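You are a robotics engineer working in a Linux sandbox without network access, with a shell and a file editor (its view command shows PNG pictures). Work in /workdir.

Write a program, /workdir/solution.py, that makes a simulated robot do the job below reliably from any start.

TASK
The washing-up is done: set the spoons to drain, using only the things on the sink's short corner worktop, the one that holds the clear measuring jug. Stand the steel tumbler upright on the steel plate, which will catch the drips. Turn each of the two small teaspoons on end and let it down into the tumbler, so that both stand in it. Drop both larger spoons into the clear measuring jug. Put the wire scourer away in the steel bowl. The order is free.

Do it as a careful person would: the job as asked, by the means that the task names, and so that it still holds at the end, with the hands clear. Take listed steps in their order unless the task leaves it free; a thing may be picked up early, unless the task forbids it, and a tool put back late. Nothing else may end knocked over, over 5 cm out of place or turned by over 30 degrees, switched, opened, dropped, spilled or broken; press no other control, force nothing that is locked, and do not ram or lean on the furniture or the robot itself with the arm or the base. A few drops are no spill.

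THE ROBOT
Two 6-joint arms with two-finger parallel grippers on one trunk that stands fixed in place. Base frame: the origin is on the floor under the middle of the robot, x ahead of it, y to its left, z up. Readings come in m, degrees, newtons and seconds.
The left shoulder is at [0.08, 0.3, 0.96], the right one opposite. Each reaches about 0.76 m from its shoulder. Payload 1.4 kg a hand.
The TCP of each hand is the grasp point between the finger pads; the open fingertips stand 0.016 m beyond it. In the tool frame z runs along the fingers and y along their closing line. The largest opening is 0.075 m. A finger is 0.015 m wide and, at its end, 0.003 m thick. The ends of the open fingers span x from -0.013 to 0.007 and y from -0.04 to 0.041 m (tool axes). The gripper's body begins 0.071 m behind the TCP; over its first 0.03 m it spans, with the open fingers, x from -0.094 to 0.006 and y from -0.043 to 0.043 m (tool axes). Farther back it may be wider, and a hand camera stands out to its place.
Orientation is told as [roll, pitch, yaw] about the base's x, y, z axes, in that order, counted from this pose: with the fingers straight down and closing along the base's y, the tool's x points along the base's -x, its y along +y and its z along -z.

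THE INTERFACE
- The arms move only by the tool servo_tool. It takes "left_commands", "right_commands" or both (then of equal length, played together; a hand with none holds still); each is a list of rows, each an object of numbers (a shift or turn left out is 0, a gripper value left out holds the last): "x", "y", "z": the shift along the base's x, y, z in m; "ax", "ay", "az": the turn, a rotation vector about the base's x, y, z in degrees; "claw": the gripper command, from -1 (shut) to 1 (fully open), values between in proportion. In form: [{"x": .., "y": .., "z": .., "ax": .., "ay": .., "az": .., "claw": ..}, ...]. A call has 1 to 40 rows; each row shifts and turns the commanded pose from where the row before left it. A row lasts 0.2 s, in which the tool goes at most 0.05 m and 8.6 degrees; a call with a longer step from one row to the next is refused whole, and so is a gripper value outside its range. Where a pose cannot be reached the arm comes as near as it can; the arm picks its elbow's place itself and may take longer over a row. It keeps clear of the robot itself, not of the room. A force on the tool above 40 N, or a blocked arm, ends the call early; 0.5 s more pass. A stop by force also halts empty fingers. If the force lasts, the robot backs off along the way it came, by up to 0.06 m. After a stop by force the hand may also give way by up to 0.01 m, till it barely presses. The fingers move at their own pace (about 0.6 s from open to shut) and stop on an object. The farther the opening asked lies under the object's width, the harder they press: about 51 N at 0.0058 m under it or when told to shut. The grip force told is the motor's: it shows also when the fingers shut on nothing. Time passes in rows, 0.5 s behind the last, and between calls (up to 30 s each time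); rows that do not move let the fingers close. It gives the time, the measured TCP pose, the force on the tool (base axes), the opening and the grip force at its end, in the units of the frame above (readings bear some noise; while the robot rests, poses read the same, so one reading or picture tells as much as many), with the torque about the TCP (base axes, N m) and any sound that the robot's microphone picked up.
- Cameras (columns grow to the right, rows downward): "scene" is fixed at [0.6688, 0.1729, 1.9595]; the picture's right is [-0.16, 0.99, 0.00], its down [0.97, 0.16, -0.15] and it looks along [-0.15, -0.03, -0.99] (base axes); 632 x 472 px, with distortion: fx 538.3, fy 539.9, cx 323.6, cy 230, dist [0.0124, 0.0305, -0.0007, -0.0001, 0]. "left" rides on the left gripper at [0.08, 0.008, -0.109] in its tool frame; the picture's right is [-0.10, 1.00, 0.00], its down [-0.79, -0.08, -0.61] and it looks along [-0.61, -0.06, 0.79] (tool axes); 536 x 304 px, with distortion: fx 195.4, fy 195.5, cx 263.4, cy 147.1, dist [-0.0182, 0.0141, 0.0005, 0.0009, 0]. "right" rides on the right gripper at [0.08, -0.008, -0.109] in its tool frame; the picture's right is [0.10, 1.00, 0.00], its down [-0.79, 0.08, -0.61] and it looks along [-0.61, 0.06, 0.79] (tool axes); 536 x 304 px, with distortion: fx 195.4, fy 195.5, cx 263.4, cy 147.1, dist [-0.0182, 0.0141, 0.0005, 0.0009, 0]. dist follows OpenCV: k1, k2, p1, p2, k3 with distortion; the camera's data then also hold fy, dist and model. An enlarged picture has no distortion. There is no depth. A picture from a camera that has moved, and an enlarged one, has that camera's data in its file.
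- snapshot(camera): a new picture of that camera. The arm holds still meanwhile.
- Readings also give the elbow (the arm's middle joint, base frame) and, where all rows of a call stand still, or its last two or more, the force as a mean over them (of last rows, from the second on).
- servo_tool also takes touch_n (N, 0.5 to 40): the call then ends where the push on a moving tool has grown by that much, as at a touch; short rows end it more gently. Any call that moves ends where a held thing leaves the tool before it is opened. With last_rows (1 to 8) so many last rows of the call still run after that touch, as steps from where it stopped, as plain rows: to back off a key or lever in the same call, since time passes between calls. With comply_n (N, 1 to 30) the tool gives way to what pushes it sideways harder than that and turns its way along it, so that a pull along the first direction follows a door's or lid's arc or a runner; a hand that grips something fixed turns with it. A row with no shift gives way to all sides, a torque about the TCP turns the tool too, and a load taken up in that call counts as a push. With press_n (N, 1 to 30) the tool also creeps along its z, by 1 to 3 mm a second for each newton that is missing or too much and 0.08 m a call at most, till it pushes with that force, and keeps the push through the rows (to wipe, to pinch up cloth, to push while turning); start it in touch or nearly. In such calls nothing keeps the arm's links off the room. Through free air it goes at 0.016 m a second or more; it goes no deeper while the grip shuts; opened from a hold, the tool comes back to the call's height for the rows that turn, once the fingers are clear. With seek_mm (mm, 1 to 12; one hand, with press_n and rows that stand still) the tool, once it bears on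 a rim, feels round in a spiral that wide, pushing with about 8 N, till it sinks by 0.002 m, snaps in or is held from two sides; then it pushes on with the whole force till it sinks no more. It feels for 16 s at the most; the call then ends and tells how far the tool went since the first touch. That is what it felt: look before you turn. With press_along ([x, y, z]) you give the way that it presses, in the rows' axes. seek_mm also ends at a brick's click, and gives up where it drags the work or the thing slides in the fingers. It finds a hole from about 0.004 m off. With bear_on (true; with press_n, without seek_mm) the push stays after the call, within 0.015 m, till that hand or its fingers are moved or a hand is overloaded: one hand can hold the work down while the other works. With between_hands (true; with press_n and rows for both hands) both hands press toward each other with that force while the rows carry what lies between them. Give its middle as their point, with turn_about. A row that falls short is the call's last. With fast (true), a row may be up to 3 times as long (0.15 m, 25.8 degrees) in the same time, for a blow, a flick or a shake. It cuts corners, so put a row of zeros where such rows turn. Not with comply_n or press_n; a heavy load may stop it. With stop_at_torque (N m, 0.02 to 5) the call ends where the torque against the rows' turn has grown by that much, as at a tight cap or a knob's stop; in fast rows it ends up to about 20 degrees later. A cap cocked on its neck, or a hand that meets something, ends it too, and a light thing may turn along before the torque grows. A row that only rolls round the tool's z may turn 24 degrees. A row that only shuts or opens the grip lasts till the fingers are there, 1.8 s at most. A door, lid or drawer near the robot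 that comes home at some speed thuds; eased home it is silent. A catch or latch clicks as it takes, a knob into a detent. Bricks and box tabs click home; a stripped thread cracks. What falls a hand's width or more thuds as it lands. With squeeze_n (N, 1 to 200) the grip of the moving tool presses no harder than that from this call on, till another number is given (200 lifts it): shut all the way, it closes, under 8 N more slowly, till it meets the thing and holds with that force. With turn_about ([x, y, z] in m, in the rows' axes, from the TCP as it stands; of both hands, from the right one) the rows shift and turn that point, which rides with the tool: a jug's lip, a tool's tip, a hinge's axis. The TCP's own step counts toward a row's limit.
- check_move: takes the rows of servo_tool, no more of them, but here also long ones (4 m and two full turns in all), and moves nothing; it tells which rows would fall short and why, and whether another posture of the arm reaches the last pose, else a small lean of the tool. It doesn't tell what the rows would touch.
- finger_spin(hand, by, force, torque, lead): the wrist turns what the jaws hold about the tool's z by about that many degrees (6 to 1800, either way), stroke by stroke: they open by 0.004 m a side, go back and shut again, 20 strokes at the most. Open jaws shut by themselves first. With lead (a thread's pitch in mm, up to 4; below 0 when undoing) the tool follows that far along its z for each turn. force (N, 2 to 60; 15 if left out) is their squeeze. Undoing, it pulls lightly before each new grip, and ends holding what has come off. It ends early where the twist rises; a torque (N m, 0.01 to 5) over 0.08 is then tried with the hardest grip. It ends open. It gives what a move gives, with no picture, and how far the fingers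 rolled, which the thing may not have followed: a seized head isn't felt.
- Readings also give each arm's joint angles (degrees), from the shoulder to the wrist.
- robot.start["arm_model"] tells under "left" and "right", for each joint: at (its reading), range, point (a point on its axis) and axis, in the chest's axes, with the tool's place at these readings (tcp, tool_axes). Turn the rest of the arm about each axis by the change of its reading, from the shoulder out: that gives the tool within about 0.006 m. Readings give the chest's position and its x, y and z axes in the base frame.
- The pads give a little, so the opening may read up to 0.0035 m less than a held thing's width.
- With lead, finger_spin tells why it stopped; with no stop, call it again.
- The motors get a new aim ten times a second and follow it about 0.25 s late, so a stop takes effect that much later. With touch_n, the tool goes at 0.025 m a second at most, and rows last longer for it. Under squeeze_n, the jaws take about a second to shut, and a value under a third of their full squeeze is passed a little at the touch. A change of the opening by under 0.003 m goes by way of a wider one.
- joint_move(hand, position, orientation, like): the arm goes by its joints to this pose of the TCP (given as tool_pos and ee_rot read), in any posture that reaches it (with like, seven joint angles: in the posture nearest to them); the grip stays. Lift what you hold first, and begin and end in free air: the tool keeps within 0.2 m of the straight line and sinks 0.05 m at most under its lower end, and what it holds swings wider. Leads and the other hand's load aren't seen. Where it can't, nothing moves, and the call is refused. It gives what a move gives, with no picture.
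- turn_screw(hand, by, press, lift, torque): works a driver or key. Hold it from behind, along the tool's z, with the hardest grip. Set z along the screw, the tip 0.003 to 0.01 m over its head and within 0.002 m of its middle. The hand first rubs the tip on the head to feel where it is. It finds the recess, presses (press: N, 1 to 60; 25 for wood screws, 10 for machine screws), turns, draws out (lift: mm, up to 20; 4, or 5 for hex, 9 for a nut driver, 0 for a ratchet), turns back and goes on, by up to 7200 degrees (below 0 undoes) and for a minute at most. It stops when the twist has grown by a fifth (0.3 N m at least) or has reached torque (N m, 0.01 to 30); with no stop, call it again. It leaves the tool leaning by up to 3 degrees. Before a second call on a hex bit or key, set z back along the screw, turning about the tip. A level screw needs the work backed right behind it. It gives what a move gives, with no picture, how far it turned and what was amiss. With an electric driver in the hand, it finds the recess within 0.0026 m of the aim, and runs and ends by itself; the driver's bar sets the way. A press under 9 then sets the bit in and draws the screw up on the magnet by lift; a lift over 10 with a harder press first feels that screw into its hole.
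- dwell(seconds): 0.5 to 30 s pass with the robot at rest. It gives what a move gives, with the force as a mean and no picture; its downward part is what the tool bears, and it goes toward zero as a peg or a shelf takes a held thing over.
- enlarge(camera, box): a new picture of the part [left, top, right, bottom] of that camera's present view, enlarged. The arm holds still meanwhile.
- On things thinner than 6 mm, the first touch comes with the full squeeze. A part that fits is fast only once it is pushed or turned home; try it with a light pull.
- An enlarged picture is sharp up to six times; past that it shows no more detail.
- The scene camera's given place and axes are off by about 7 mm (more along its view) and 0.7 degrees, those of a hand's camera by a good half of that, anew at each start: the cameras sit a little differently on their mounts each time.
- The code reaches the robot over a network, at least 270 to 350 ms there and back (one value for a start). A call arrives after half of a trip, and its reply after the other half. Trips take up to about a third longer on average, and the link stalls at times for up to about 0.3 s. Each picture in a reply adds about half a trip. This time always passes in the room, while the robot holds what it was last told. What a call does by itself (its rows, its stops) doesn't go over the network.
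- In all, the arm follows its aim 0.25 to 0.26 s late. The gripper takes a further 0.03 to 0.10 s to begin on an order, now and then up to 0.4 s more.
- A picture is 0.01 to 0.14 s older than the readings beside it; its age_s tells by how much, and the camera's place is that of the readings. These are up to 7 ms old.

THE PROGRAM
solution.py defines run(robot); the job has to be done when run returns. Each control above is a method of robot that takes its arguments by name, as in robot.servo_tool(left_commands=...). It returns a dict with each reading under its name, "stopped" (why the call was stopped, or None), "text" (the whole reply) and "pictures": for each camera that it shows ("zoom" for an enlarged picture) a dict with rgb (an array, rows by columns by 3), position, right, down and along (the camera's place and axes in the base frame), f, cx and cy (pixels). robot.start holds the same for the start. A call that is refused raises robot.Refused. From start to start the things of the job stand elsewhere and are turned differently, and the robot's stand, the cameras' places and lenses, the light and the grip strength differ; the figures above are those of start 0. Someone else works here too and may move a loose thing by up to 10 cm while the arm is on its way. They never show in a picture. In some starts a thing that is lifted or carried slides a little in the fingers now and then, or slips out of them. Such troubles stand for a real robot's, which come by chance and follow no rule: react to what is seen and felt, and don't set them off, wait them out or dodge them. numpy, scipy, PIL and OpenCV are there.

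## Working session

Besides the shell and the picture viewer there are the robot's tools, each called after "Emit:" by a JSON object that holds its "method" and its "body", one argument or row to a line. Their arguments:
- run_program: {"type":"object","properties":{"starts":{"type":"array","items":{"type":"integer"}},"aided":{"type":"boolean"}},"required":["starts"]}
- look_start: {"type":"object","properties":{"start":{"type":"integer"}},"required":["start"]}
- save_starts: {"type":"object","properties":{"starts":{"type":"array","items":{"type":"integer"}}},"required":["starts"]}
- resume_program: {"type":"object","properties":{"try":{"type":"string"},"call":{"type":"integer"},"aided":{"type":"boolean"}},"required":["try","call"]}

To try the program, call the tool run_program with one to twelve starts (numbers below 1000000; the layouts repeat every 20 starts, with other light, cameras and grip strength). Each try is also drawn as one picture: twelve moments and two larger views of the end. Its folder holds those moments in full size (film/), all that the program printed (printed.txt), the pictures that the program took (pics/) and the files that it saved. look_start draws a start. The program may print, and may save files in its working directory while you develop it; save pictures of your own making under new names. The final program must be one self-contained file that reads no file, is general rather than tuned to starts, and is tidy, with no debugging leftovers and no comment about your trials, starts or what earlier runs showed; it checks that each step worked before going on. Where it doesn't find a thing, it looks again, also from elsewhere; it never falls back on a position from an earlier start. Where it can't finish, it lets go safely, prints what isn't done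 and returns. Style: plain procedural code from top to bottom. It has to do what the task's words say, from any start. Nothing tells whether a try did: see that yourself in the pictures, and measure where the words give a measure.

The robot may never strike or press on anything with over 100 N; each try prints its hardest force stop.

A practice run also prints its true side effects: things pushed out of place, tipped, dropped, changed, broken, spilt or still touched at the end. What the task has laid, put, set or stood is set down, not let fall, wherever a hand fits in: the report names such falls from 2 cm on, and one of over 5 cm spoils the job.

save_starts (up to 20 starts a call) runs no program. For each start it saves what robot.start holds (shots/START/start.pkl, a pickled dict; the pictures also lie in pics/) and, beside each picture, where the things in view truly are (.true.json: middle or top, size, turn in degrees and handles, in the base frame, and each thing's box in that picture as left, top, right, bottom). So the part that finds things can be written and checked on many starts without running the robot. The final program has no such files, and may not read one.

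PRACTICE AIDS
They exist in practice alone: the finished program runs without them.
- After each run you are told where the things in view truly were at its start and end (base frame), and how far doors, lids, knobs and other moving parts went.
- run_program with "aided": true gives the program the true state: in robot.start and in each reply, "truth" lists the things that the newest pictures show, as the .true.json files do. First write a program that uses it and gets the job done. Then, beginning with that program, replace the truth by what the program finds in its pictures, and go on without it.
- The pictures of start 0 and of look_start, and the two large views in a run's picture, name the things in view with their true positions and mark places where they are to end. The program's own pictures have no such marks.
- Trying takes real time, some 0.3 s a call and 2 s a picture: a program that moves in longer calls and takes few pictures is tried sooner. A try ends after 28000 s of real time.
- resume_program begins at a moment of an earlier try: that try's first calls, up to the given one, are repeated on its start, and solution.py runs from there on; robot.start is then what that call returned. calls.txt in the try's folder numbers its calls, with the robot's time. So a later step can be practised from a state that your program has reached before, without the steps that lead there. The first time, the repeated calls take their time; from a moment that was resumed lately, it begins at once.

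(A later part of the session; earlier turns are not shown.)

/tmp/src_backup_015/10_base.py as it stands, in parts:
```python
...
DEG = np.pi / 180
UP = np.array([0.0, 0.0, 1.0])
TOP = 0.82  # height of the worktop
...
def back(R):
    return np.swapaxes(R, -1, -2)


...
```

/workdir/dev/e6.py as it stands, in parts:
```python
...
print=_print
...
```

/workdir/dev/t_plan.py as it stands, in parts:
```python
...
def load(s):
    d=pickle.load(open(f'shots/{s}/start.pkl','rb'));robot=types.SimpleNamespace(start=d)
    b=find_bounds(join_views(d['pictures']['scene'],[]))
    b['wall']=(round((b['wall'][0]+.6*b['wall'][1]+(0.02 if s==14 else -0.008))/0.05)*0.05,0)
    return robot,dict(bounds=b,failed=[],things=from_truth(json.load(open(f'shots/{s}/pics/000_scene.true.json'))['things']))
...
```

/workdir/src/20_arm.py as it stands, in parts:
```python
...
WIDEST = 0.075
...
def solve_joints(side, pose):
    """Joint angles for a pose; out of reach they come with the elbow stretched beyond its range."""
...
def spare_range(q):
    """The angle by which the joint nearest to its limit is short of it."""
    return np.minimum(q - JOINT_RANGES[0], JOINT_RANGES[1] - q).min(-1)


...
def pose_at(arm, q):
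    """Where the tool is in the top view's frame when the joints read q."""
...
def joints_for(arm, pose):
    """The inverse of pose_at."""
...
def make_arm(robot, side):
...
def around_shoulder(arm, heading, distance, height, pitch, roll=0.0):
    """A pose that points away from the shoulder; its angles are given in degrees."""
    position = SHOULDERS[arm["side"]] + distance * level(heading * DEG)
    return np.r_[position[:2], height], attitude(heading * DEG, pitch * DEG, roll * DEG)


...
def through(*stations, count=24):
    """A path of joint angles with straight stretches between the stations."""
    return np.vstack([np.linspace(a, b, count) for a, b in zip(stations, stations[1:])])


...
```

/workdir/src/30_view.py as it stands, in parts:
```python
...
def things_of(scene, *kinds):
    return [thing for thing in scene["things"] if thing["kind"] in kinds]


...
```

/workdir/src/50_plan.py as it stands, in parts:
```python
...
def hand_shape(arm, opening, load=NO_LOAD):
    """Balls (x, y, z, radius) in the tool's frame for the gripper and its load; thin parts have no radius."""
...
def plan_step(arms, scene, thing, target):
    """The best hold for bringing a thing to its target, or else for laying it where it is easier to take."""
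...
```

```bash
cd /workdir; export OMP_NUM_THREADS=1 OPENBLAS_NUM_THREADS=1; grep -n "lying" src/*.py | cut -c1-150; grep -l "MOVED tumbler" runs/*/out.txt | while read f; do grep -H "MOVED tumbler" $f | head -2 | cut -c6-150; done | head -30; python3 - <<'E'
import glob,re,numpy as np
for f in sorted(glob.glob('runs/01[0-8]*/out.txt')+glob.glob('runs/009*/out.txt')):
    last=None;seq=''
    for l in open(f):
        if l.startswith('HOLD'): seq=l.split()[1][:3]+':'
        if 'presence' in l: seq+=' '+l.split()[2]
        if l.startswith('SURVEY'):
            m=re.search(r'tum\[(-?\d+), (-?\d+)\]',l);pl=re.search(r'pla\[(-?\d+), (-?\d+)\]',l)
            if not m: print(f[5:-8],'no tumbler',l.split()[-2:]) if last is not None else 0;last=None;continue
            p=np.array(m.groups(),int)
            if last is not None and np.hypot(*(p-last))>15 and pl and np.hypot(*(p-np.array(pl.groups(),int)))>55: print(f[5:-8],last,'->',p,p-last,seq,l.split()[-2:])
            last=p
E
```

```text
src/30_view.py:113:    """Points round a lying spoon, or round each of many."""
src/50_plan.py:32:    if thing.get("lying"):
src/50_plan.py:133:        if thing.get("lying"):
src/50_plan.py:184:    """Grasps across a round thing: the scourer from any side, the tumbler from the side or, lying, from above."""
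src/50_plan.py:186:    if thing.get("lying"):
src/50_plan.py:297:    lies = thing["kind"] in LENGTHS or thing.get("lying")
src/60_job.py:51:    lying, count = len(things_of(scene, kind)), scene["put away"][kind]
src/60_job.py:53:        if before["carried"] == kind and lying < len(things_of(before, kind)):
src/60_job.py:56:        vessel["spoons"] = lying < 2 and kind in scene["leans"]
src/60_job.py:59:    scene["put away"][kind] = min(count, 2 - lying)
009_start2/out.txt:MOVED tumbler [656. 332. 870.] tilt 0 from [648. 344. 876.] hand 0.134 n 124 t 256.4
011_start10/out.txt:MOVED tumbler [475. 386. 866.] tilt 0 from [383. 415. 866.] hand 0.152 n 87 t 190.7
013_start17/out.txt:MOVED tumbler [767. 376. 870.] tilt 0 from [757. 374. 877.] hand 0.071 n 336 t 650.1
013_start17/out.txt:MOVED tumbler [780. 377. 870.] tilt 0 from [767. 376. 870.] hand 0.058 n 472 t 932.1
011_start10 [386 414] -> [477 385] [ 91 -29] tum: 0.11 ['n104', 't200.6']
013_start13 [475 542] -> [383 530] [-92 -12] tum: 0.19 ['n86', 't153.2']
014_start105 [430 467] -> [407 422] [-23 -45] tum: 0.23 0.14 ['n44', 't101.1']
017_start132 [479 413] -> [529 443] [50 30] tum: 0.22 0.21 0.20 ['n87', 't171.4']
017_start135 [403 545] -> [321 514] [-82 -31] tum: 0.28 0.16 ['n96', 't178.5']
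```

```bash
cd /workdir; export OMP_NUM_THREADS=1 OPENBLAS_NUM_THREADS=1; python3 - <<'E'
import glob,re,numpy as np,collections
D=collections.defaultdict(list)
for f in sorted(glob.glob('runs/01[3-8]*/out.txt')+glob.glob('runs/021*/out.txt')):
    k=0
    for l in open(f):
        if l.startswith('HOLD'): hold=l.split()[1];k=0
        if 'presence' in l:
            w=l.split()
            if w[1] in('tumbler','jug','bowl','plate'): D[hold,w[1],k if hold==w[1] else -1].append(float(w[2]))
            k+=1
for k in sorted(D): print(k,len(D[k]),sorted(D[k])[:10])
E
cat > /tmp/h.py <<'E'
exec(open('dev/t_plan.py').read().split("if __name__")[0])
for s in range(20):
    robot,scene=load(s);arm=make_arm(robot,'left');arm['errors'][3]=2*DEG
    t=things_of(scene,'tumbler')[0];h=plan_step([arm],scene,t,things_of(scene,'plate')[0]);p,R=h['above'];sh=hand_shape(arm,WIDEST)
    o=[round(spare_range(joints_for(arm,(p+r*UP,R)))/DEG) for r in(0,0.04,0.08,0.1)]
    low=((p+sh[:,:3]@R.T)[:,2]-sh[:,3]).min()-TOP
    q=through(solve_joints('left',around_shoulder(arm,-68,0.22,1.03,75)),joints_for(arm,(p+0.08*UP,R)));P,RR=pose_at(arm,q)
    print(s,round(h['pitch']/DEG),o,'low %.3f'%low,'path low %.3f'%(((P[:,None]+sh[:,:3]@back(RR))[...,2]-sh[:,3]).min()-TOP),np.round(joints_for(arm,(p+0.08*UP,R))/DEG))
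E
python3 /tmp/h.py
```

```text
('scourer', 'bowl', -1) 54 [0.4, 0.83, 0.85, 0.89, 0.89, 0.89, 0.89, 0.9, 0.9, 0.9]
('spoon', 'jug', -1) 112 [0.53, 0.64, 0.67, 0.69, 0.72, 0.72, 0.72, 0.72, 0.72, 0.72]
('teaspoon', 'tumbler', -1) 122 [0.03, 0.1, 0.15, 0.19, 0.32, 0.33, 0.35, 0.35, 0.36, 0.41]
('tumbler', 'plate', -1) 55 [0.9, 0.91, 0.91, 0.91, 0.91, 0.91, 0.91, 0.91, 0.91, 0.91]
('tumbler', 'tumbler', 0) 56 [0.19, 0.22, 0.23, 0.28, 0.82, 0.86, 0.9, 0.92, 0.92, 0.93]
('tumbler', 'tumbler', 1) 55 [0.14, 0.16, 0.21, 0.64, 0.65, 0.72, 0.86, 0.88, 0.89, 0.89]
('tumbler', 'tumbler', 2) 53 [0.17, 0.2, 0.42, 0.46, 0.48, 0.55, 0.6, 0.76, 0.79, 0.8]
('tumbler', 'tumbler', 3) 51 [0.13, 0.19, 0.24, 0.26, 0.27, 0.33, 0.35, 0.47, 0.5, 0.51]
0 25 [29, 34, 39, 38] low 0.053 path low 0.133 [ 10.  -6. 128.  -9.  -0.   0.]
1 30 [29, 29, 29, 29] low 0.070 path low 0.150 [  6.   3. 110.  25.  49. -41.]
2 30 [12, 17, 15, 14] low 0.061 path low 0.141 [ 13. -30. 141.   7.  -0.   0.]
3 25 [24, 24, 24, 24] low 0.052 path low 0.132 [ 12.  -1. 118.  17.  54. -40.]
4 25 [23, 23, 23, 23] low 0.054 path low 0.134 [ -4.  -5. 121.  19.  55. -42.]
5 25 [11, 17, 17, 16] low 0.053 path low 0.133 [ 27. -28. 143.  -2.  -0.   0.]
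6 25 [14, 14, 14, 14] low 0.053 path low 0.133 [ -4.  28.  77.  59.  64. -75.]
7 35 [9, 7, 6, 6] low 0.069 path low 0.149 [ 31. -39. 142.  19.   0.  -0.]
8 25 [5, 5, 3, 3] low 0.054 path low 0.134 [ -3. -42. 146.  17.  39. -23.]
9 25 [31, 36, 41, 40] low 0.053 path low 0.133 [ 15.  -4. 126.  -9.  -0.   0.]
10 35 [10, 10, 9, 9] low 0.068 path low 0.148 [ 20. -36. 141.  18.  -0.   0.]
11 25 [25, 30, 35, 34] low 0.053 path low 0.133 [ 20. -10. 131.  -8.   0.  -0.]
12 25 [20, 25, 29, 28] low 0.052 path low 0.132 [ 15. -16. 136.  -7.   0.  -0.]
13 25 [27, 33, 38, 36] low 0.053 path low 0.133 [ 31.  -7. 129.  -9.  -0.   0.]
14 25 [13, 13, 13, 10] low 0.053 path low 0.133 [  3.  15.  95.  66.  65. -87.]
15 30 [21, 28, 26, 25] low 0.070 path low 0.150 [ 27. -19. 133.   6.  15.  -9.]
16 30 [29, 29, 29, 29] low 0.071 path low 0.151 [ -2.   1. 112.  26.  49. -42.]
17 25 [26, 31, 35, 34] low 0.053 path low 0.133 [ 25. -10. 130.  -3. -30.  16.]
18 25 [21, 27, 31, 29] low 0.053 path low 0.133 [ 10. -14. 134.  -6.  16.  -7.]
19 25 [14, 14, 14, 14] low 0.054 path low 0.134 [  2.  31.  74.  59.  64. -74.]
```

```bash
cd /workdir; ls; wc -l src/*.py; cat src/10_base.py src/20_arm.py
```

```text
dev
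pics
runs
shots
solution.py
src
start0
view
  116 src/10_base.py
  195 src/20_arm.py
  433 src/30_view.py
  126 src/40_sight.py
  312 src/50_plan.py
  267 src/60_job.py
 1449 total
"""Sets the spoons to drain.

The scene camera's enlarged pictures are joined into a top view of the worktop, in which the things are
found by their outlines. The hand cameras are located on that view by the worktop's speckle, and this
calibrates the arms. Grasps and releases are chosen for reach and clearance. Every round begins with a
new look, so whatever was moved or dropped meanwhile is dealt with where it then is.
"""
import contextlib
import itertools

import cv2
import numpy as np
from scipy.ndimage import map_coordinates
from scipy.optimize import least_squares
from scipy.spatial.transform import Rotation

# Lengths are in m and angles in radians. A pose is a pair (position, rotation matrix).
DEG = np.pi / 180
UP = np.array([0.0, 0.0, 1.0])
TOP = 0.82  # height of the worktop

# Round things: radius at the foot, radius at the rim, height, thickness of the floor.
SHAPES = {
    "plate": (0.088, 0.105, 0.020, 0.004),
    "bowl": (0.038, 0.067, 0.051, 0.006),
    "jug": (0.048, 0.0605, 0.145, 0.006),
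    "tumbler": (0.0285, 0.0345, 0.092, 0.004),
    "scourer": (0.034, 0.034, 0.035, 0.0),
}
# Spoons: length, and half width and height along it from the handle's end, as shares of the length.
LENGTHS = {"spoon": 0.189, "teaspoon": 0.140}
SPOON_WIDTH = ([0, 0.01, 0.03, 0.06, 0.2, 0.4, 0.62, 0.67, 0.70, 0.74, 0.79, 0.84, 0.90, 0.95, 0.98, 1],
               [0.005, 0.02, 0.032, 0.034, 0.031, 0.022, 0.0145, 0.017, 0.04, 0.075, 0.097, 0.103, 0.092, 0.065,
                0.04, 0.012])
SPOON_HEIGHT = ([0, 0.1, 0.2, 0.365, 0.5, 0.64, 0.7, 0.84, 1],
                [0.03, 0.015, 0.02, 0.05, 0.078, 0.098, 0.09, 0.065, 0.035])


# ---------------------------------------------------------------- geometry

def norm(v):
    return np.sqrt(np.einsum("...i,...i", v, v))


def unit(v):
    return v / (norm(v)[..., None] + 1e-12)


def vector(*parts):
    return np.stack(np.broadcast_arrays(*parts), -1).astype(float)


def level(angle):
    """The horizontal direction at this angle."""
    return vector(np.cos(angle), np.sin(angle), 0.0)


def bearing(v):
    return np.arctan2(v[..., 1], v[..., 0])


def combinations(*choices):
    """One array for each of the choices, holding all their combinations."""
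    return np.array(list(itertools.product(*choices)), float).T


def about(axis, angle):
    """Rotations about the x, y or z axis (0, 1, 2)."""
    i, j = (axis + 1) % 3, (axis + 2) % 3
    R = np.zeros(np.shape(angle) + (3, 3))
    R[..., axis, axis] = 1
    R[..., i, i] = R[..., j, j] = np.cos(angle)
    R[..., j, i] = np.sin(angle)
    R[..., i, j] = -np.sin(angle)
    return R


def turn(rotation_vector):
    return Rotation.from_rotvec(rotation_vector).as_matrix()


def turn_of(R):
    return Rotation.from_matrix(R).as_rotvec()


def back(R):
    return np.swapaxes(R, -1, -2)


def attitude(heading, pitch, roll=0.0):
    """The tool pointing along the heading and by pitch below the horizontal."""
    return about(2, heading) @ about(1, np.pi / 2 + pitch) @ about(2, roll)


def camera_axes(picture):
    u, _, v = np.linalg.svd(np.array([picture["right"], picture["down"], picture["along"]]).T)
    return u @ v


def posed(picture, position, axes):
    """The same picture, taken from another place."""
    return dict(picture, position=position, right=axes[:, 0], down=axes[:, 1], along=axes[:, 2])


def project(picture, points):
    """Columns and rows at which the points show."""
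    rel = points - picture["position"]
    depth = np.maximum(rel @ picture["along"], 1e-3)
    x, y = np.clip(rel @ picture["right"] / depth, -3, 3), np.clip(rel @ picture["down"] / depth, -3, 3)
    k1, k2, p1, p2, k3 = picture.get("dist", np.zeros(5))
    r2 = x * x + y * y
    gain = 1 + r2 * (k1 + r2 * (k2 + r2 * k3))
    x, y = x * gain + 2 * p1 * x * y + p2 * (r2 + 2 * x * x), y * gain + p1 * (r2 + 2 * y * y) + 2 * p2 * x * y
    return vector(picture["f"] * x + picture["cx"], picture.get("fy", picture["f"]) * y + picture["cy"])


# ---------------------------------------------------------------- the arms

SHOULDERS = {"left": np.array([0.06, 0.3, 0.96]), "right": np.array([0.06, -0.3, 0.96])}
UPPER_ARM, FOREARM, WRIST, HAND = np.array([[0, 0, 0.264], [-0.06, 0, 0.245], [0, 0, 0.0739], [0.044, 0, 0.1664]])
JOINT_RANGES = np.array([[-85, -45, 24, -80, -78, -108], [85, 112, 168, 80, 78, 108]]) * DEG
WIDEST = 0.075
# How far the true arm may differ from its readings: the joints' zeros, the wrist's sag, the tool's shift and
# turn, and the shift, turn and scale of the top view about its middle.
ERROR_SIZES = np.r_[np.array([1, 1, 1.5, 5, 1, 4, 0.6]) * DEG, [0.008] * 3, [0.007] * 3, [0.025] * 3, [0.012] * 3, 0.01]
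MIDDLE = np.array([0.5, 0.2, TOP])


def links(side, q):
    """The places of the elbow, the wrist and the wrist's motor, and the tool's pose, for joint angles."""
    swing = about(2, q[..., 0])
    upper, fore, wrist = (swing @ about(1, q[..., 1:end].sum(-1)) for end in (2, 3, 4))
    hand = wrist @ about(0, -q[..., 4]) @ about(2, q[..., 5])
    elbow = SHOULDERS[side] + swing @ [0.02, 0, 0] + upper @ UPPER_ARM
    knuckle = elbow + fore @ FOREARM
    motor = knuckle + wrist @ (WRIST - [0.068, 0, 0])
    return np.stack([elbow, knuckle, motor], -2), (knuckle + wrist @ WRIST + hand @ HAND, hand)


def solve_joints(side, pose):
    """Joint angles for a pose; out of reach they come with the elbow stretched beyond its range."""
    position, R = pose
    wrist = position - R @ HAND - SHOULDERS[side]
    swing = bearing(wrist)
    local = about(2, -swing) @ R
    pitch = np.arctan2(local[..., 0, 2], local[..., 2, 2]) % (2 * np.pi)
    out, up = norm(wrist[..., :2]) - 0.02 - WRIST[2] * np.sin(pitch), wrist[..., 2] - WRIST[2] * np.cos(pitch)
    a, b = norm(UPPER_ARM), norm(FOREARM)
    bend = np.arccos(np.clip((out ** 2 + up ** 2 - a ** 2 - b ** 2) / (2 * a * b), -1, 1))
    lean = np.arctan2(out, up) - np.arctan2(b * np.sin(bend), a + b * np.cos(bend))
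    elbow = bend + np.arctan2(-FOREARM[0], FOREARM[2])
    return vector(swing, lean, elbow, pitch - lean - elbow, np.arcsin(np.clip(local[..., 1, 2], -1, 1)),
                  np.arctan2(local[..., 1, 0], local[..., 1, 1]))


def spare_range(q):
    """The angle by which the joint nearest to its limit is short of it."""
    return np.minimum(q - JOINT_RANGES[0], JOINT_RANGES[1] - q).min(-1)


def joint_errors(errors, q):
    return errors[:6] + errors[6] * np.sin(q[..., 1:4].sum(-1, keepdims=True)) * np.eye(6)[3]


def pose_at(arm, q):
    """Where the tool is in the top view's frame when the joints read q."""
    errors = arm["errors"]
    position, R = links(arm["side"], q + joint_errors(errors, q))[1]
    tilt = turn(errors[16:19])
    position = MIDDLE + errors[13:16] + (1 + errors[19]) * (position + R @ errors[7:10] - MIDDLE) @ tilt.T
    return position, tilt @ R @ turn(errors[10:13])


def camera_at(arm, q):
    position, R = pose_at(arm, q)
    return position + (1 + arm["errors"][19]) * R @ arm["mount"][0], R @ arm["mount"][1]


def joints_for(arm, pose):
    """The inverse of pose_at."""
    errors = arm["errors"]
    tilt = turn(errors[16:19])
    R = tilt.T @ pose[1] @ turn(errors[10:13]).T
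    position = MIDDLE + (pose[0] - MIDDLE - errors[13:16]) @ tilt / (1 + errors[19]) - R @ errors[7:10]
    q = solve_joints(arm["side"], (position, R))
    return q - joint_errors(errors, q)


def tool_pose(arm):
    return pose_at(arm, arm["joints"])


def read_pose(reply, side):
    R = Rotation.from_euler("xyz", reply[side + "_ee_rot"], degrees=True).as_matrix() @ about(1, np.pi)
    return np.array(reply[side + "_tool_pos"]), R


def read_arm(arm, reply):
    """The joint angles are worked out from the tool's pose, which is told more finely."""
    arm["joints"] = solve_joints(arm["side"], read_pose(reply, arm["side"]))
    arm["opening"] = reply[arm["side"] + "_gripper_width"]


def make_arm(robot, side):
    arm = {"robot": robot, "side": side, "errors": np.zeros(len(ERROR_SIZES)), "sightings": []}
    read_arm(arm, robot.start)
    arm["aim"] = arm["joints"]
    picture, (position, R) = robot.start["pictures"][side], read_pose(robot.start, side)
    arm["mount"] = (R.T @ (picture["position"] - position), R.T @ camera_axes(picture))
    return arm


def around_shoulder(arm, heading, distance, height, pitch, roll=0.0):
    """A pose that points away from the shoulder; its angles are given in degrees."""
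    position = SHOULDERS[arm["side"]] + distance * level(heading * DEG)
    return np.r_[position[:2], height], attitude(heading * DEG, pitch * DEG, roll * DEG)


# ---------------------------------------------------------------- moving

FAST, STEADY, SLOW = 0.04, 0.024, 0.008  # the longest step of a row
# The least by which each joint trails its aim when it turns forward and backward.
LAG = np.array([[0.1, 0.55, -0.1, 0.3, 0.2, 0.25], [0, -0.55, -0.4, -0.1, -0.25, -0.15]]) * DEG


def servo(arm, rows):
    """Plays rows. A call that is refused or cut short sets the aim to where the arm is and raises RuntimeError."""
    robot, side = arm["robot"], arm["side"]
    for first in range(0, len(rows), 40):
        try:
            reply = robot.servo_tool(**{side + "_commands": rows[first:first + 40]})
            trouble = "a row fell short" if "out of reach" in reply["text"] else None
        except robot.Refused as refusal:
            reply, trouble = robot.dwell(seconds=0.5), refusal
        read_arm(arm, reply)
        if trouble:
            with contextlib.suppress(robot.Refused):
                robot.joint_move(hand=side, position=reply[side + "_tool_pos"], orientation=reply[side + "_ee_rot"],
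                                 like=reply[side + "_joint angles"])
        if trouble or reply["stopped"]:
            arm["aim"] = arm["joints"]
            raise RuntimeError(f"the {side} arm stopped: {trouble or reply['stopped']}")


def steps_of(arm, path):
    """The shifts and turns of the tool from each point of a path of joint angles to the next."""
    positions, R = links(arm["side"], path)[1]
    return np.diff(positions, axis=0), turn_of(R[1:] @ back(R[:-1]))


def follow(arm, path, step):
    """Moves the aim along a path of joint angles, starting and ending softly. A stretched arm is left to settle."""
    path = np.vstack([arm["aim"], path])
    shifts, turns = steps_of(arm, path)
    done = np.r_[0, np.cumsum(np.maximum(norm(shifts) / step, norm(turns) / min(7.5 * DEG, step / 0.2)) + 1e-6)]
    time = np.linspace(0, 1, int(1.3 * done[-1]) + 2)
    share = 0.5 * time + 0.5 * time ** 2 * (3 - 2 * time)
    shifts, turns = steps_of(arm, vector(*(np.interp(share * done[-1], done, angles) for angles in path.T)))
    arm["aim"] = path[-1]
    rows = [dict(zip(("x", "y", "z", "ax", "ay", "az"), row)) for row in np.c_[shifts, turns / DEG].tolist()]
    servo(arm, rows + [{}] * (6 if path[-1, 2] < 45 * DEG else 0))


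def set_opening(arm, opening):
    servo(arm, [{"claw": float(2 * opening / WIDEST - 1)}, {}, {}])


def through(*stations, count=24):
    """A path of joint angles with straight stretches between the stations."""
    return np.vstack([np.linspace(a, b, count) for a, b in zip(stations, stations[1:])])


def straight(start, end, count=12):
    """Poses on the straight line between two poses, or between each pair of many."""
    share = np.linspace(0, 1, count).reshape((-1,) + (1,) * start[0].ndim)
    turns = share * turn_of(end[1] @ back(start[1]))
    return (start[0] + share * (end[0] - start[0]),
            turn(turns.reshape(-1, 3)).reshape(turns.shape + (3,)) @ start[1])


def slide_to(arm, pose, step):
    """Moves the tool straight to a pose, allowing for the joints' lag behind their aim."""
    path = joints_for(arm, straight(tool_pose(arm), pose))
    if spare_range(path[-1]) < -4 * DEG:
        raise RuntimeError("a pose is out of reach")
    lag, way = arm["aim"] - arm["joints"], path[-1] - path[len(path) // 2]
    lag = np.select([way > 0.05 * DEG, way < -0.05 * DEG], [np.maximum(lag, LAG[0]), np.minimum(lag, LAG[1])], lag)
    follow(arm, path + np.clip(lag, -2.5 * DEG, 2.5 * DEG), step)


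def held_up(arm):
    """How far the tool is above its aim. In free air that is no more than the joints' lag."""
    return steps_of(arm, np.array([arm["aim"], arm["joints"]]))[0][0, 2]


def settle(arm, pose, tolerance, tries=4):
    """Corrects the aim until the tool is at the pose, within a tolerance along each of the tool's axes."""
    for _ in range(tries):
        if np.all(np.abs((pose[0] - tool_pose(arm)[0]) @ pose[1]) < tolerance):
            break
        slide_to(arm, pose, SLOW)


def lower(arm, end):
    """Lowers the load in short steps until the tool is at a pose or the load stands on something."""
    start = tool_pose(arm)
    for pose in list(zip(*straight(start, end, 2 + int(norm(end[0] - start[0]) / 0.015))))[1:]:
        slide_to(arm, pose, SLOW)
        if held_up(arm) > 0.016:
            follow(arm, arm["joints"], SLOW)
            break
```

```bash
cd /workdir; cat src/50_plan.py
```

```text
# ---------------------------------------------------------------- keeping clear

TRUNK = ((-0.2, -0.36, 0.0), (0.1, 0.36, 0.98))
NO_LOAD = np.zeros((0, 3))


def hand_shape(arm, opening, load=NO_LOAD):
    """Balls (x, y, z, radius) in the tool's frame for the gripper and its load; thin parts have no radius."""
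    z = np.arange(0.016, -0.056, -0.005)
    edge = np.interp(z, [-0.05, -0.04, -0.02, 0.016], [-0.108, -0.09, -0.055, -0.013])
    outer = opening / 2 + np.interp(z, [-0.055, -0.005, 0.016], [0.033, 0.007, 0.003])
    finger = np.vstack([vector(x, y, z, 0) for x, y in ((0.007, opening / 2), (0.007, outer), (edge, opening / 2),
                                                        (edge / 2, outer))])
    body = combinations((-0.083, -0.06, -0.035, -0.01), (-0.028, 0, 0.028), (-0.082,), (0.02,)).T
    rest = [[-0.044, 0, -0.125, 0.04], [-0.044, 0, -0.166, 0.05], [0.02, 0, -0.118, 0.012], [0.05, 0, -0.118, 0.012],
            np.r_[arm["mount"][0] + [0.006, 0, -0.009], 0.022]]
    return np.vstack([finger, finger * [1, -1, 1, 1], body, rest, np.c_[load, np.zeros(len(load))]])


def box_distance(points, low, high):
    return norm(np.maximum(np.maximum(low - points, points - high), 0))


def distance_from(thing, points, thin=False):
    """How far points are from a thing. Points marked as thin may be inside a vessel and brush a spoon there."""
    kind, local = thing["kind"], (points - thing["at"]) @ about(2, thing["yaw"])
    if kind in LENGTHS:
        local = local / LENGTHS[kind]
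        return LENGTHS[kind] * np.minimum(box_distance(local, (-0.5, -0.034, 0), (0.2, 0.034, 0.1)),
                                          box_distance(local, (0.2, -0.103, 0), (0.5, 0.103, 0.1)))
    foot, rim, height, _ = SHAPES[kind]
    if thing.get("lying"):
        return box_distance(local, (-height / 2, -rim, 0), (height / 2, rim, 2 * rim))
    waist = 0.058 if kind == "bowl" else 0.6 * foot + 0.4 * rim
    beside = norm(local[..., :2]) - np.interp(local[..., 2], [0, 0.4 * height, height], [foot, waist, rim])
    above = np.maximum(local[..., 2] - height, 0)
    distance = np.hypot(np.where(thin, beside, np.maximum(beside, 0)), above)
    if kind == "jug":
        distance = np.minimum(distance, box_distance(local, (0.056, -0.014, 0.03), (0.103, 0.014, 0.137)))
        distance = np.minimum(distance, box_distance(local, (-0.073, -0.015, 0.125), (-0.058, 0.015, 0.145)))
    if thing.get("spoons") and thin is False:
        distance = np.minimum(distance, np.hypot(np.maximum(beside - 0.02, 0), np.maximum(above - 0.035, 0)))
    elif "standing" in thing:
        gap = norm(points[..., None, :] - thing["standing"]).min(-1)
        distance = np.minimum(distance, np.where(thin, 0.004 + gap / 2, gap - 0.008))
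    return distance


def clearance(arm, scene, q, shape, target=None, landing=False):
    """The least gap between the arm and the room. When landing, the thin parts may reach the worktop."""
    position, R = pose_at(arm, q)
    parts, (read_position, _) = links(arm["side"], q + joint_errors(arm["errors"], q))
    points = position[..., None, :] + np.concatenate([shape[:, :3] @ back(R), parts - read_position[..., None, :]], -2)
    radii = np.r_[shape[:, 3], 0.06, 0.055, 0.042]
    (x, y, z), sensed = np.moveaxis(points, -1, 0), radii + (0.016 if landing else 0.04)
    gaps = np.where(landing & (radii == 0), 1.0, z - TOP)
    gaps = np.minimum(gaps, np.minimum(inside_by(scene["bounds"], "wall", points), box_distance(points, *TRUNK)))
    for thing in scene["things"]:
        reach, height = (0.11, 0.18) if thing["kind"] in ("jug", "tumbler") else (0.11, 0.05)
        near = ((x - thing["at"][0]) ** 2 + (y - thing["at"][1]) ** 2 < (reach + sensed) ** 2) & (z < TOP + height + sensed)
        if near.any():
            thin = np.broadcast_to(radii == 0, near.shape)[near] if thing is target or thing["kind"] == "plate" else False
            gaps[near] = np.minimum(gaps[near], distance_from(thing, points[near], thin))
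    return (gaps - radii).min(-1)


def crowding(room, least, ample):
    """A cost that is 0 with ample room, 1 with the least, and infinite with less."""
    return np.where(room < least, np.inf, np.clip((ample - room) / (ample - least), 0, 1) ** 2)


def choose(arm, scene, poses, costs, shape, target=None, least=np.inf):
    """Index and cost of the best of many short moves, given as poses by step and by move."""
    q = joints_for(arm, poses)
    costs = costs + 1.5 * crowding(spare_range(q).min(0), 0, 8 * DEG)
    order, best = np.argsort(costs)[:np.sum(costs < least)], None
    for some in np.array_split(order, len(order) // 30 + 1):
        totals = costs[some]
        for steps in (q[-1:], q[-3:-2], q):  # two steps rule out most moves
            some, totals = some[totals < least], totals[totals < least]
            if len(some):
                gaps = clearance(arm, scene, steps[:, some], shape, target, landing=True).min(0)
                totals = costs[some] + 5 * crowding(gaps, 0.003, 0.016)
        if np.any(totals < least):
            best, least = some[np.argmin(totals)], totals.min()
    return (0, np.inf) if best is None else (best, least)


def travel(arm, scene, goal, load=NO_LOAD, rises=(0, 5, 10, 18, 30)):
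    """Goes to joint angles through free air, rising on the way as far as needed. A load stays over the worktop."""
    shape, start = hand_shape(arm, arm["opening"], load), arm["joints"]
    best, least = None, np.inf
    for first, last in sorted(itertools.product(rises, repeat=2), key=sum):
        cost = 0.01 * (first + last)
        if cost >= least:
            break
        raised = [np.clip(q + rise * DEG * np.array([0, -1, 0, 1, 0, 0]), *JOINT_RANGES)
                  for q, rise in ((start, first), (goal, last))]
        path = through(start, *raised, goal)
        gaps = clearance(arm, scene, path, shape)
        positions = pose_at(arm, path)[0]
        lengths = np.r_[0, norm(np.diff(positions, axis=0))]
        cost += 60 * np.sum(lengths * crowding(gaps, min(0.002, gaps[0] - 0.002), 0.04).clip(0, 1e6))
        if len(load):
            cost += 20 * np.sum(lengths * ~on_worktop(scene["bounds"], positions, 0.0))
        if cost < least:
            best, least = path, cost
    if least > 100:
        raise RuntimeError("there is no free way")
    follow(arm, best, STEADY if len(load) else FAST)


# ---------------------------------------------------------------- choosing grasps and releases

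# Where a spoon may be gripped, as a share of its length, and which end then goes down (1 for the bowl).
SPOON_GRIPS = [(0.22, 1), (0.28, 1), (0.35, 1), (0.42, 1), (0.5, 1), (0.58, 1), (0.42, -1), (0.5, -1), (0.84, -1)]


def reach_heading(arm, point):
    return bearing(point - SHOULDERS[arm["side"]])


def body_points(thing):
    """Points on a thing where it is. The first is the middle of its foot or the end of its handle."""
    kind = thing["kind"]
    if kind in LENGTHS:
        share = np.r_[0, np.linspace(0.03, 0.97, 22), 1]
        local = np.vstack([spoon_points(kind, share, -1), spoon_points(kind, share, 1)])
    else:
        foot, rim, height, _ = SHAPES[kind]
        rings = ((0, 0.015), (0.5, 0.026), (1, 0.015)) if kind == "scourer" else ((0, foot), (0.5, foot), (1, rim))
        local = np.vstack([np.zeros(3)] + [ring(share * height * UP, radius, 12) for share, radius in rings])
        if thing.get("lying"):
            local = (local - height / 2 * UP) @ about(1, np.pi / 2).T + (foot + rim) / 2 * UP
    return thing["at"] + local @ about(2, thing["yaw"]).T


def make_hold(arm, scene, thing, poses, costs, width, pitch, end=-1):
    """The best of some grasps that hold a thing in the same way, across this width, or None.

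    The thing's lower end is toward the tool's x, and it stands upright when the tool has the given pitch.
    """
    opening = width + 0.02 if thing["kind"] in LENGTHS else WIDEST
    above = (poses[0] - 0.07 * poses[1][..., 2], poses[1])
    index, cost = choose(arm, apart_from(scene, thing), straight(above, poses, 4), costs, hand_shape(arm, opening))
    if cost == np.inf:
        return None
    hold = {"arm": arm, "thing": thing, "cost": cost, "width": width, "opening": opening, "pitch": pitch, "end": end,
            "above": (above[0][index], above[1][index]), "grasp": (poses[0][index], poses[1][index])}
    return dict(hold, load=load_in_hand(thing, hold["grasp"]))


def load_in_hand(thing, pose):
    """The thing's points in the tool's frame, once the fingers have centred it."""
    load = (body_points(thing) - pose[0]) @ pose[1]
    if thing["kind"] in LENGTHS:
        load[:, 1] -= np.tile(load[:, 1].reshape(2, -1).mean(0), 2)
    else:
        load[:, 1] -= load[1:, 1].mean()
    return load


def spoon_holds(arm, scene, spoon):
    """Pinches from above, with the fingers tilted along the spoon and, for more reach, across it."""
    kind, holds = spoon["kind"], []
    across = np.array([0, 5, -5, 10, -10, 20, -20, 30, -30, 40, -40]) * DEG
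    for (share, end), tilt in itertools.product(SPOON_GRIPS, np.arange(-40, 21, 10) * DEG):
        if share == 0.5 and end == -1 and tilt > 0:
            continue
        pinch = spoon["at"] + about(2, spoon["yaw"]) @ spoon_points(kind, share)
        width = 2 * LENGTHS[kind] * np.interp(share, *SPOON_WIDTH)
        R = turn(across[:, None] * level(spoon["yaw"])) @ attitude(spoon["yaw"] + (end > 0) * np.pi, np.pi / 2 + tilt)
        tip = np.array([-0.003 - 0.01 * np.clip(tilt / (20 * DEG), -1, 1), 0, 0.016])
        corners = combinations((-0.013, 0.007), (-width / 2 - 0.013, width / 2 + 0.013), (0.016,)).T - tip
        lowest = (corners @ back(R))[..., 2].min(-1)
        bite = np.minimum((pinch[2] - spoon["at"][2] - 0.0005 + lowest) / -R[:, 2, 2], 0.02 if scene["failed"] else 0.009)
        positions = pinch + bite[:, None] * R[..., 2] - R @ tip
        costs = 2 * crowding(bite, 0.003, 0.008) + np.abs(across) / (12 * DEG) + (tilt / (30 * DEG)) ** 2 + (share > 0.7) * 0.5
        holds.append(make_hold(arm, scene, spoon, (positions, R), costs, width, tilt, end))
    return holds


def round_holds(arm, scene, thing):
    """Grasps across a round thing: the scourer from any side, the tumbler from the side or, lying, from above."""
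    holds, swing, width = [], np.arange(-90, 91, 10) * DEG, 0.066 if thing["kind"] == "tumbler" else 0.038
    if thing.get("lying"):
        across = np.arange(-40, 41, 10) * DEG
        for tilt, along in itertools.product(np.arange(-40, 31, 10) * DEG, (0.01, 0.025)):
            R = turn(across[:, None] * level(thing["yaw"])) @ attitude(thing["yaw"], np.pi / 2 + tilt)
            positions = thing["at"] + along * level(thing["yaw"]) + 0.03 * UP + 0 * R[..., 2]
            holds.append(make_hold(arm, scene, thing, (positions, R), np.abs(across) / (30 * DEG), width, tilt))
        return holds
    if thing["kind"] == "tumbler":
        choices = itertools.product(np.arange(10, 46, 5) * DEG, (0.055, 0.065, 0.075))
    else:
        choices = itertools.product(np.arange(40, 91, 10) * DEG, (SHAPES["scourer"][2] / 2,))
    for pitch, height in choices:
        R = attitude(reach_heading(arm, thing["at"]) + swing, pitch)
        positions = thing["at"] + height * UP + R @ ([0, 0, 0.004] if thing["kind"] == "tumbler" else [-0.003, 0, -0.009])
        holds.append(make_hold(arm, scene, thing, (positions, R), (swing / (40 * DEG)) ** 2, width, pitch))
    return holds


def lower_end(hold):
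    return hold["load"][len(hold["load"]) // 2 - 1 if hold["end"] > 0 else 0] * [1, 0, 1]


def release_choices(kind, target):
    """Ways to put a load down, and their costs.

    A way is the hand's swing from the arm's line, the load's lean at the end and the share of it at the entry,
    how far it stays short of the target's middle and aside from it, and the height at which it is let go.
    """
    swings = np.array([0, 15, -15, 35, -35]) * DEG
    if kind == "tumbler":
        ways = combinations(swings, [0], [1], np.arange(0, 0.041, 0.01), [0], [-0.002])
        return ways, (ways[3] / 0.035) ** 2
    if kind == "scourer":
        ways = combinations(swings, np.arange(-40, 21, 4) * DEG, [1], np.arange(-0.016, 0.03, 0.008), [0],
                            [0.002, 0.005, 0.008, 0.011, 0.015, 0.02, 0.026, 0.032])
        return ways, (ways[1] / (30 * DEG)) ** 2 + (ways[3] / 0.02) ** 2 + (ways[5] / 0.007) ** 2
    room, height = SHAPES[target["kind"]][0] - 0.012, 0.012 if kind == "teaspoon" else 0.02
    ways = combinations(swings, np.arange(-12, 31, 6) * DEG, [1, 0.3], room * np.array([0, 0.35, 0.7, 1]),
                        room * np.array([0, 0.55, -0.55] if target.get("spoons") else [0]), height * np.array([0.5, 1, 1.6, 2.4]))
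    return ways, (ways[1] / (20 * DEG) - 0.6) ** 2 + 0.2 * (1 - ways[2]) + 0.3 * (ways[4] != 0) + (ways[5] / height) ** 2


def plan_release(hold, scene, target, least=np.inf):
    """The poses between which the load is lowered into or onto its target, and their cost."""
    arm, kind = hold["arm"], hold["thing"]["kind"]
    _, _, height, floor = SHAPES[target["kind"]]
    (swing, lean, first_lean, short, aside, fall), costs = release_choices(kind, target)
    heading = reach_heading(arm, target["at"]) + swing
    R = attitude(heading, hold["pitch"] + lean * [first_lean, np.ones_like(lean)])
    offset = short[:, None] * level(heading) + aside[:, None] * level(heading + np.pi / 2)
    plumb = (short[:, None] > 0) & (kind not in LENGTHS)  # otherwise the entry is nearer to the middle
    positions = target["at"] - np.array([np.where(plumb, offset, 0.3 * offset), offset])
    positions -= R @ (hold["load"][1:].mean(0) if kind == "scourer" else lower_end(hold))
    heights = np.broadcast_arrays(height + (0.055 if target.get("spoons") else 0.025), floor + fall)
    positions[..., 2] = target["at"][2] + heights - (R[..., 2, :] @ hold["load"].T).min(-1)
    if kind == "tumbler":
        costs += 100 * crowding(0.8 + short - norm(target["at"] - SHOULDERS[arm["side"]]), -1, 0.1)
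    poses = straight(*zip(positions, R), 7)
    shape = hand_shape(arm, letting_go(hold), hold["load"])
    index, cost = choose(arm, scene, poses, costs + (swing / (30 * DEG)) ** 2, shape, target, least)
    return list(zip(positions[:, index], R[:, index])), cost


def letting_go(hold):
    """The opening that frees the load."""
    return hold["opening"] + (0.012 if hold["thing"]["kind"] in LENGTHS and hold["end"] < 0 else 0)


def awkwardness(arm, thing):
    """0 for a thing that lies near and in line with the arm, and about 1 for one that lies far or across."""
    angle = thing["yaw"] - reach_heading(arm, thing["at"])
    distance = norm((thing["at"] - SHOULDERS[arm["side"]])[..., :2])
    return np.abs(np.sin(angle if thing["kind"] in LENGTHS else angle / 2)) + 10 * np.maximum(distance - 0.38, 0)


def plan_laying(hold, scene):
    """The poses between which the load is laid down on free worktop, to be easier to take, and their cost."""
    arm, thing = hold["arm"], hold["thing"]
    heading, distance, yaw = combinations(np.arange(-60, 61, 8) * DEG, [0.3, 0.34, 0.38], np.arange(-160, 161, 20) * DEG)
    places = SHOULDERS[arm["side"]] + distance[:, None] * level(heading)
    places[:, 2] = TOP + 0.002
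    R = about(2, yaw) @ hold["grasp"][1]
    positions = places + about(2, yaw) @ (hold["grasp"][0] - thing["at"])
    points = positions[:, None] + hold["load"] @ back(R)
    room = np.min([distance_from(other, points) for other in scene["things"]]
                  + [inside_by(scene["bounds"], name, points) for name in scene["bounds"]], (0, 2))
    costs = (3 * crowding(room, 0.01, 0.08) + 2 * norm(places - thing["at"]) + 0.1 * np.abs(yaw)
             + 4 * awkwardness(arm, dict(thing, at=places, yaw=thing["yaw"] + yaw)))
    poses = straight((positions + 0.04 * UP, R), (positions, R), 3)
    index, cost = choose(arm, scene, poses, costs, hand_shape(arm, hold["opening"], hold["load"]))
    return list(zip(poses[0][::2, index], poses[1][::2, index])), cost


def same_place(thing, other):
    return thing["kind"] == other["kind"] and norm(thing["at"] - other["at"]) < 0.005


def setbacks(scene, hold):
    """A cost for the failures with this thing where it is, highest for those with a like grasp."""
    position, R = hold["grasp"]
    return sum(1 + 2 * (norm(position - other["grasp"][0]) < 0.008 and norm(turn_of(R @ other["grasp"][1].T)) < 6 * DEG)
               for other in scene["failed"] if same_place(hold["thing"], other["thing"]))


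def plan_step(arms, scene, thing, target):
    """The best hold for bringing a thing to its target, or else for laying it where it is easier to take."""
    holds = []
    for arm in arms:
        found = (spoon_holds if thing["kind"] in LENGTHS else round_holds)(arm, scene, thing)
        holds += [dict(hold, cost=hold["cost"] + (arm["side"] == "right") + setbacks(scene, hold)) for hold in found if hold]
    scene, best, least = apart_from(scene, thing), None, np.inf
    lies = thing["kind"] in LENGTHS or thing.get("lying")
    for hold in sorted(holds, key=lambda hold: hold["cost"]):
        if hold["cost"] < least and not (thing["kind"] in LENGTHS and abs(sideways(hold)) > 0.2):
            cost = hold["cost"] + plan_release(hold, scene, target, min(least, 35) - hold["cost"])[1]
            if cost < least:
                best, least = dict(hold, target=target, total=cost), cost
        if lies and hold["cost"] + 6 < least and awkwardness(hold["arm"], thing) > 0.5:
            cost = hold["cost"] + 6 + plan_laying(hold, scene)[1]
            if cost < least:
                best, least = dict(hold, target=None, total=cost), cost
    return best


def sideways(hold):
    """The slope of the line along which the fingers close."""
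    return hold["grasp"][1][2, 1]
```

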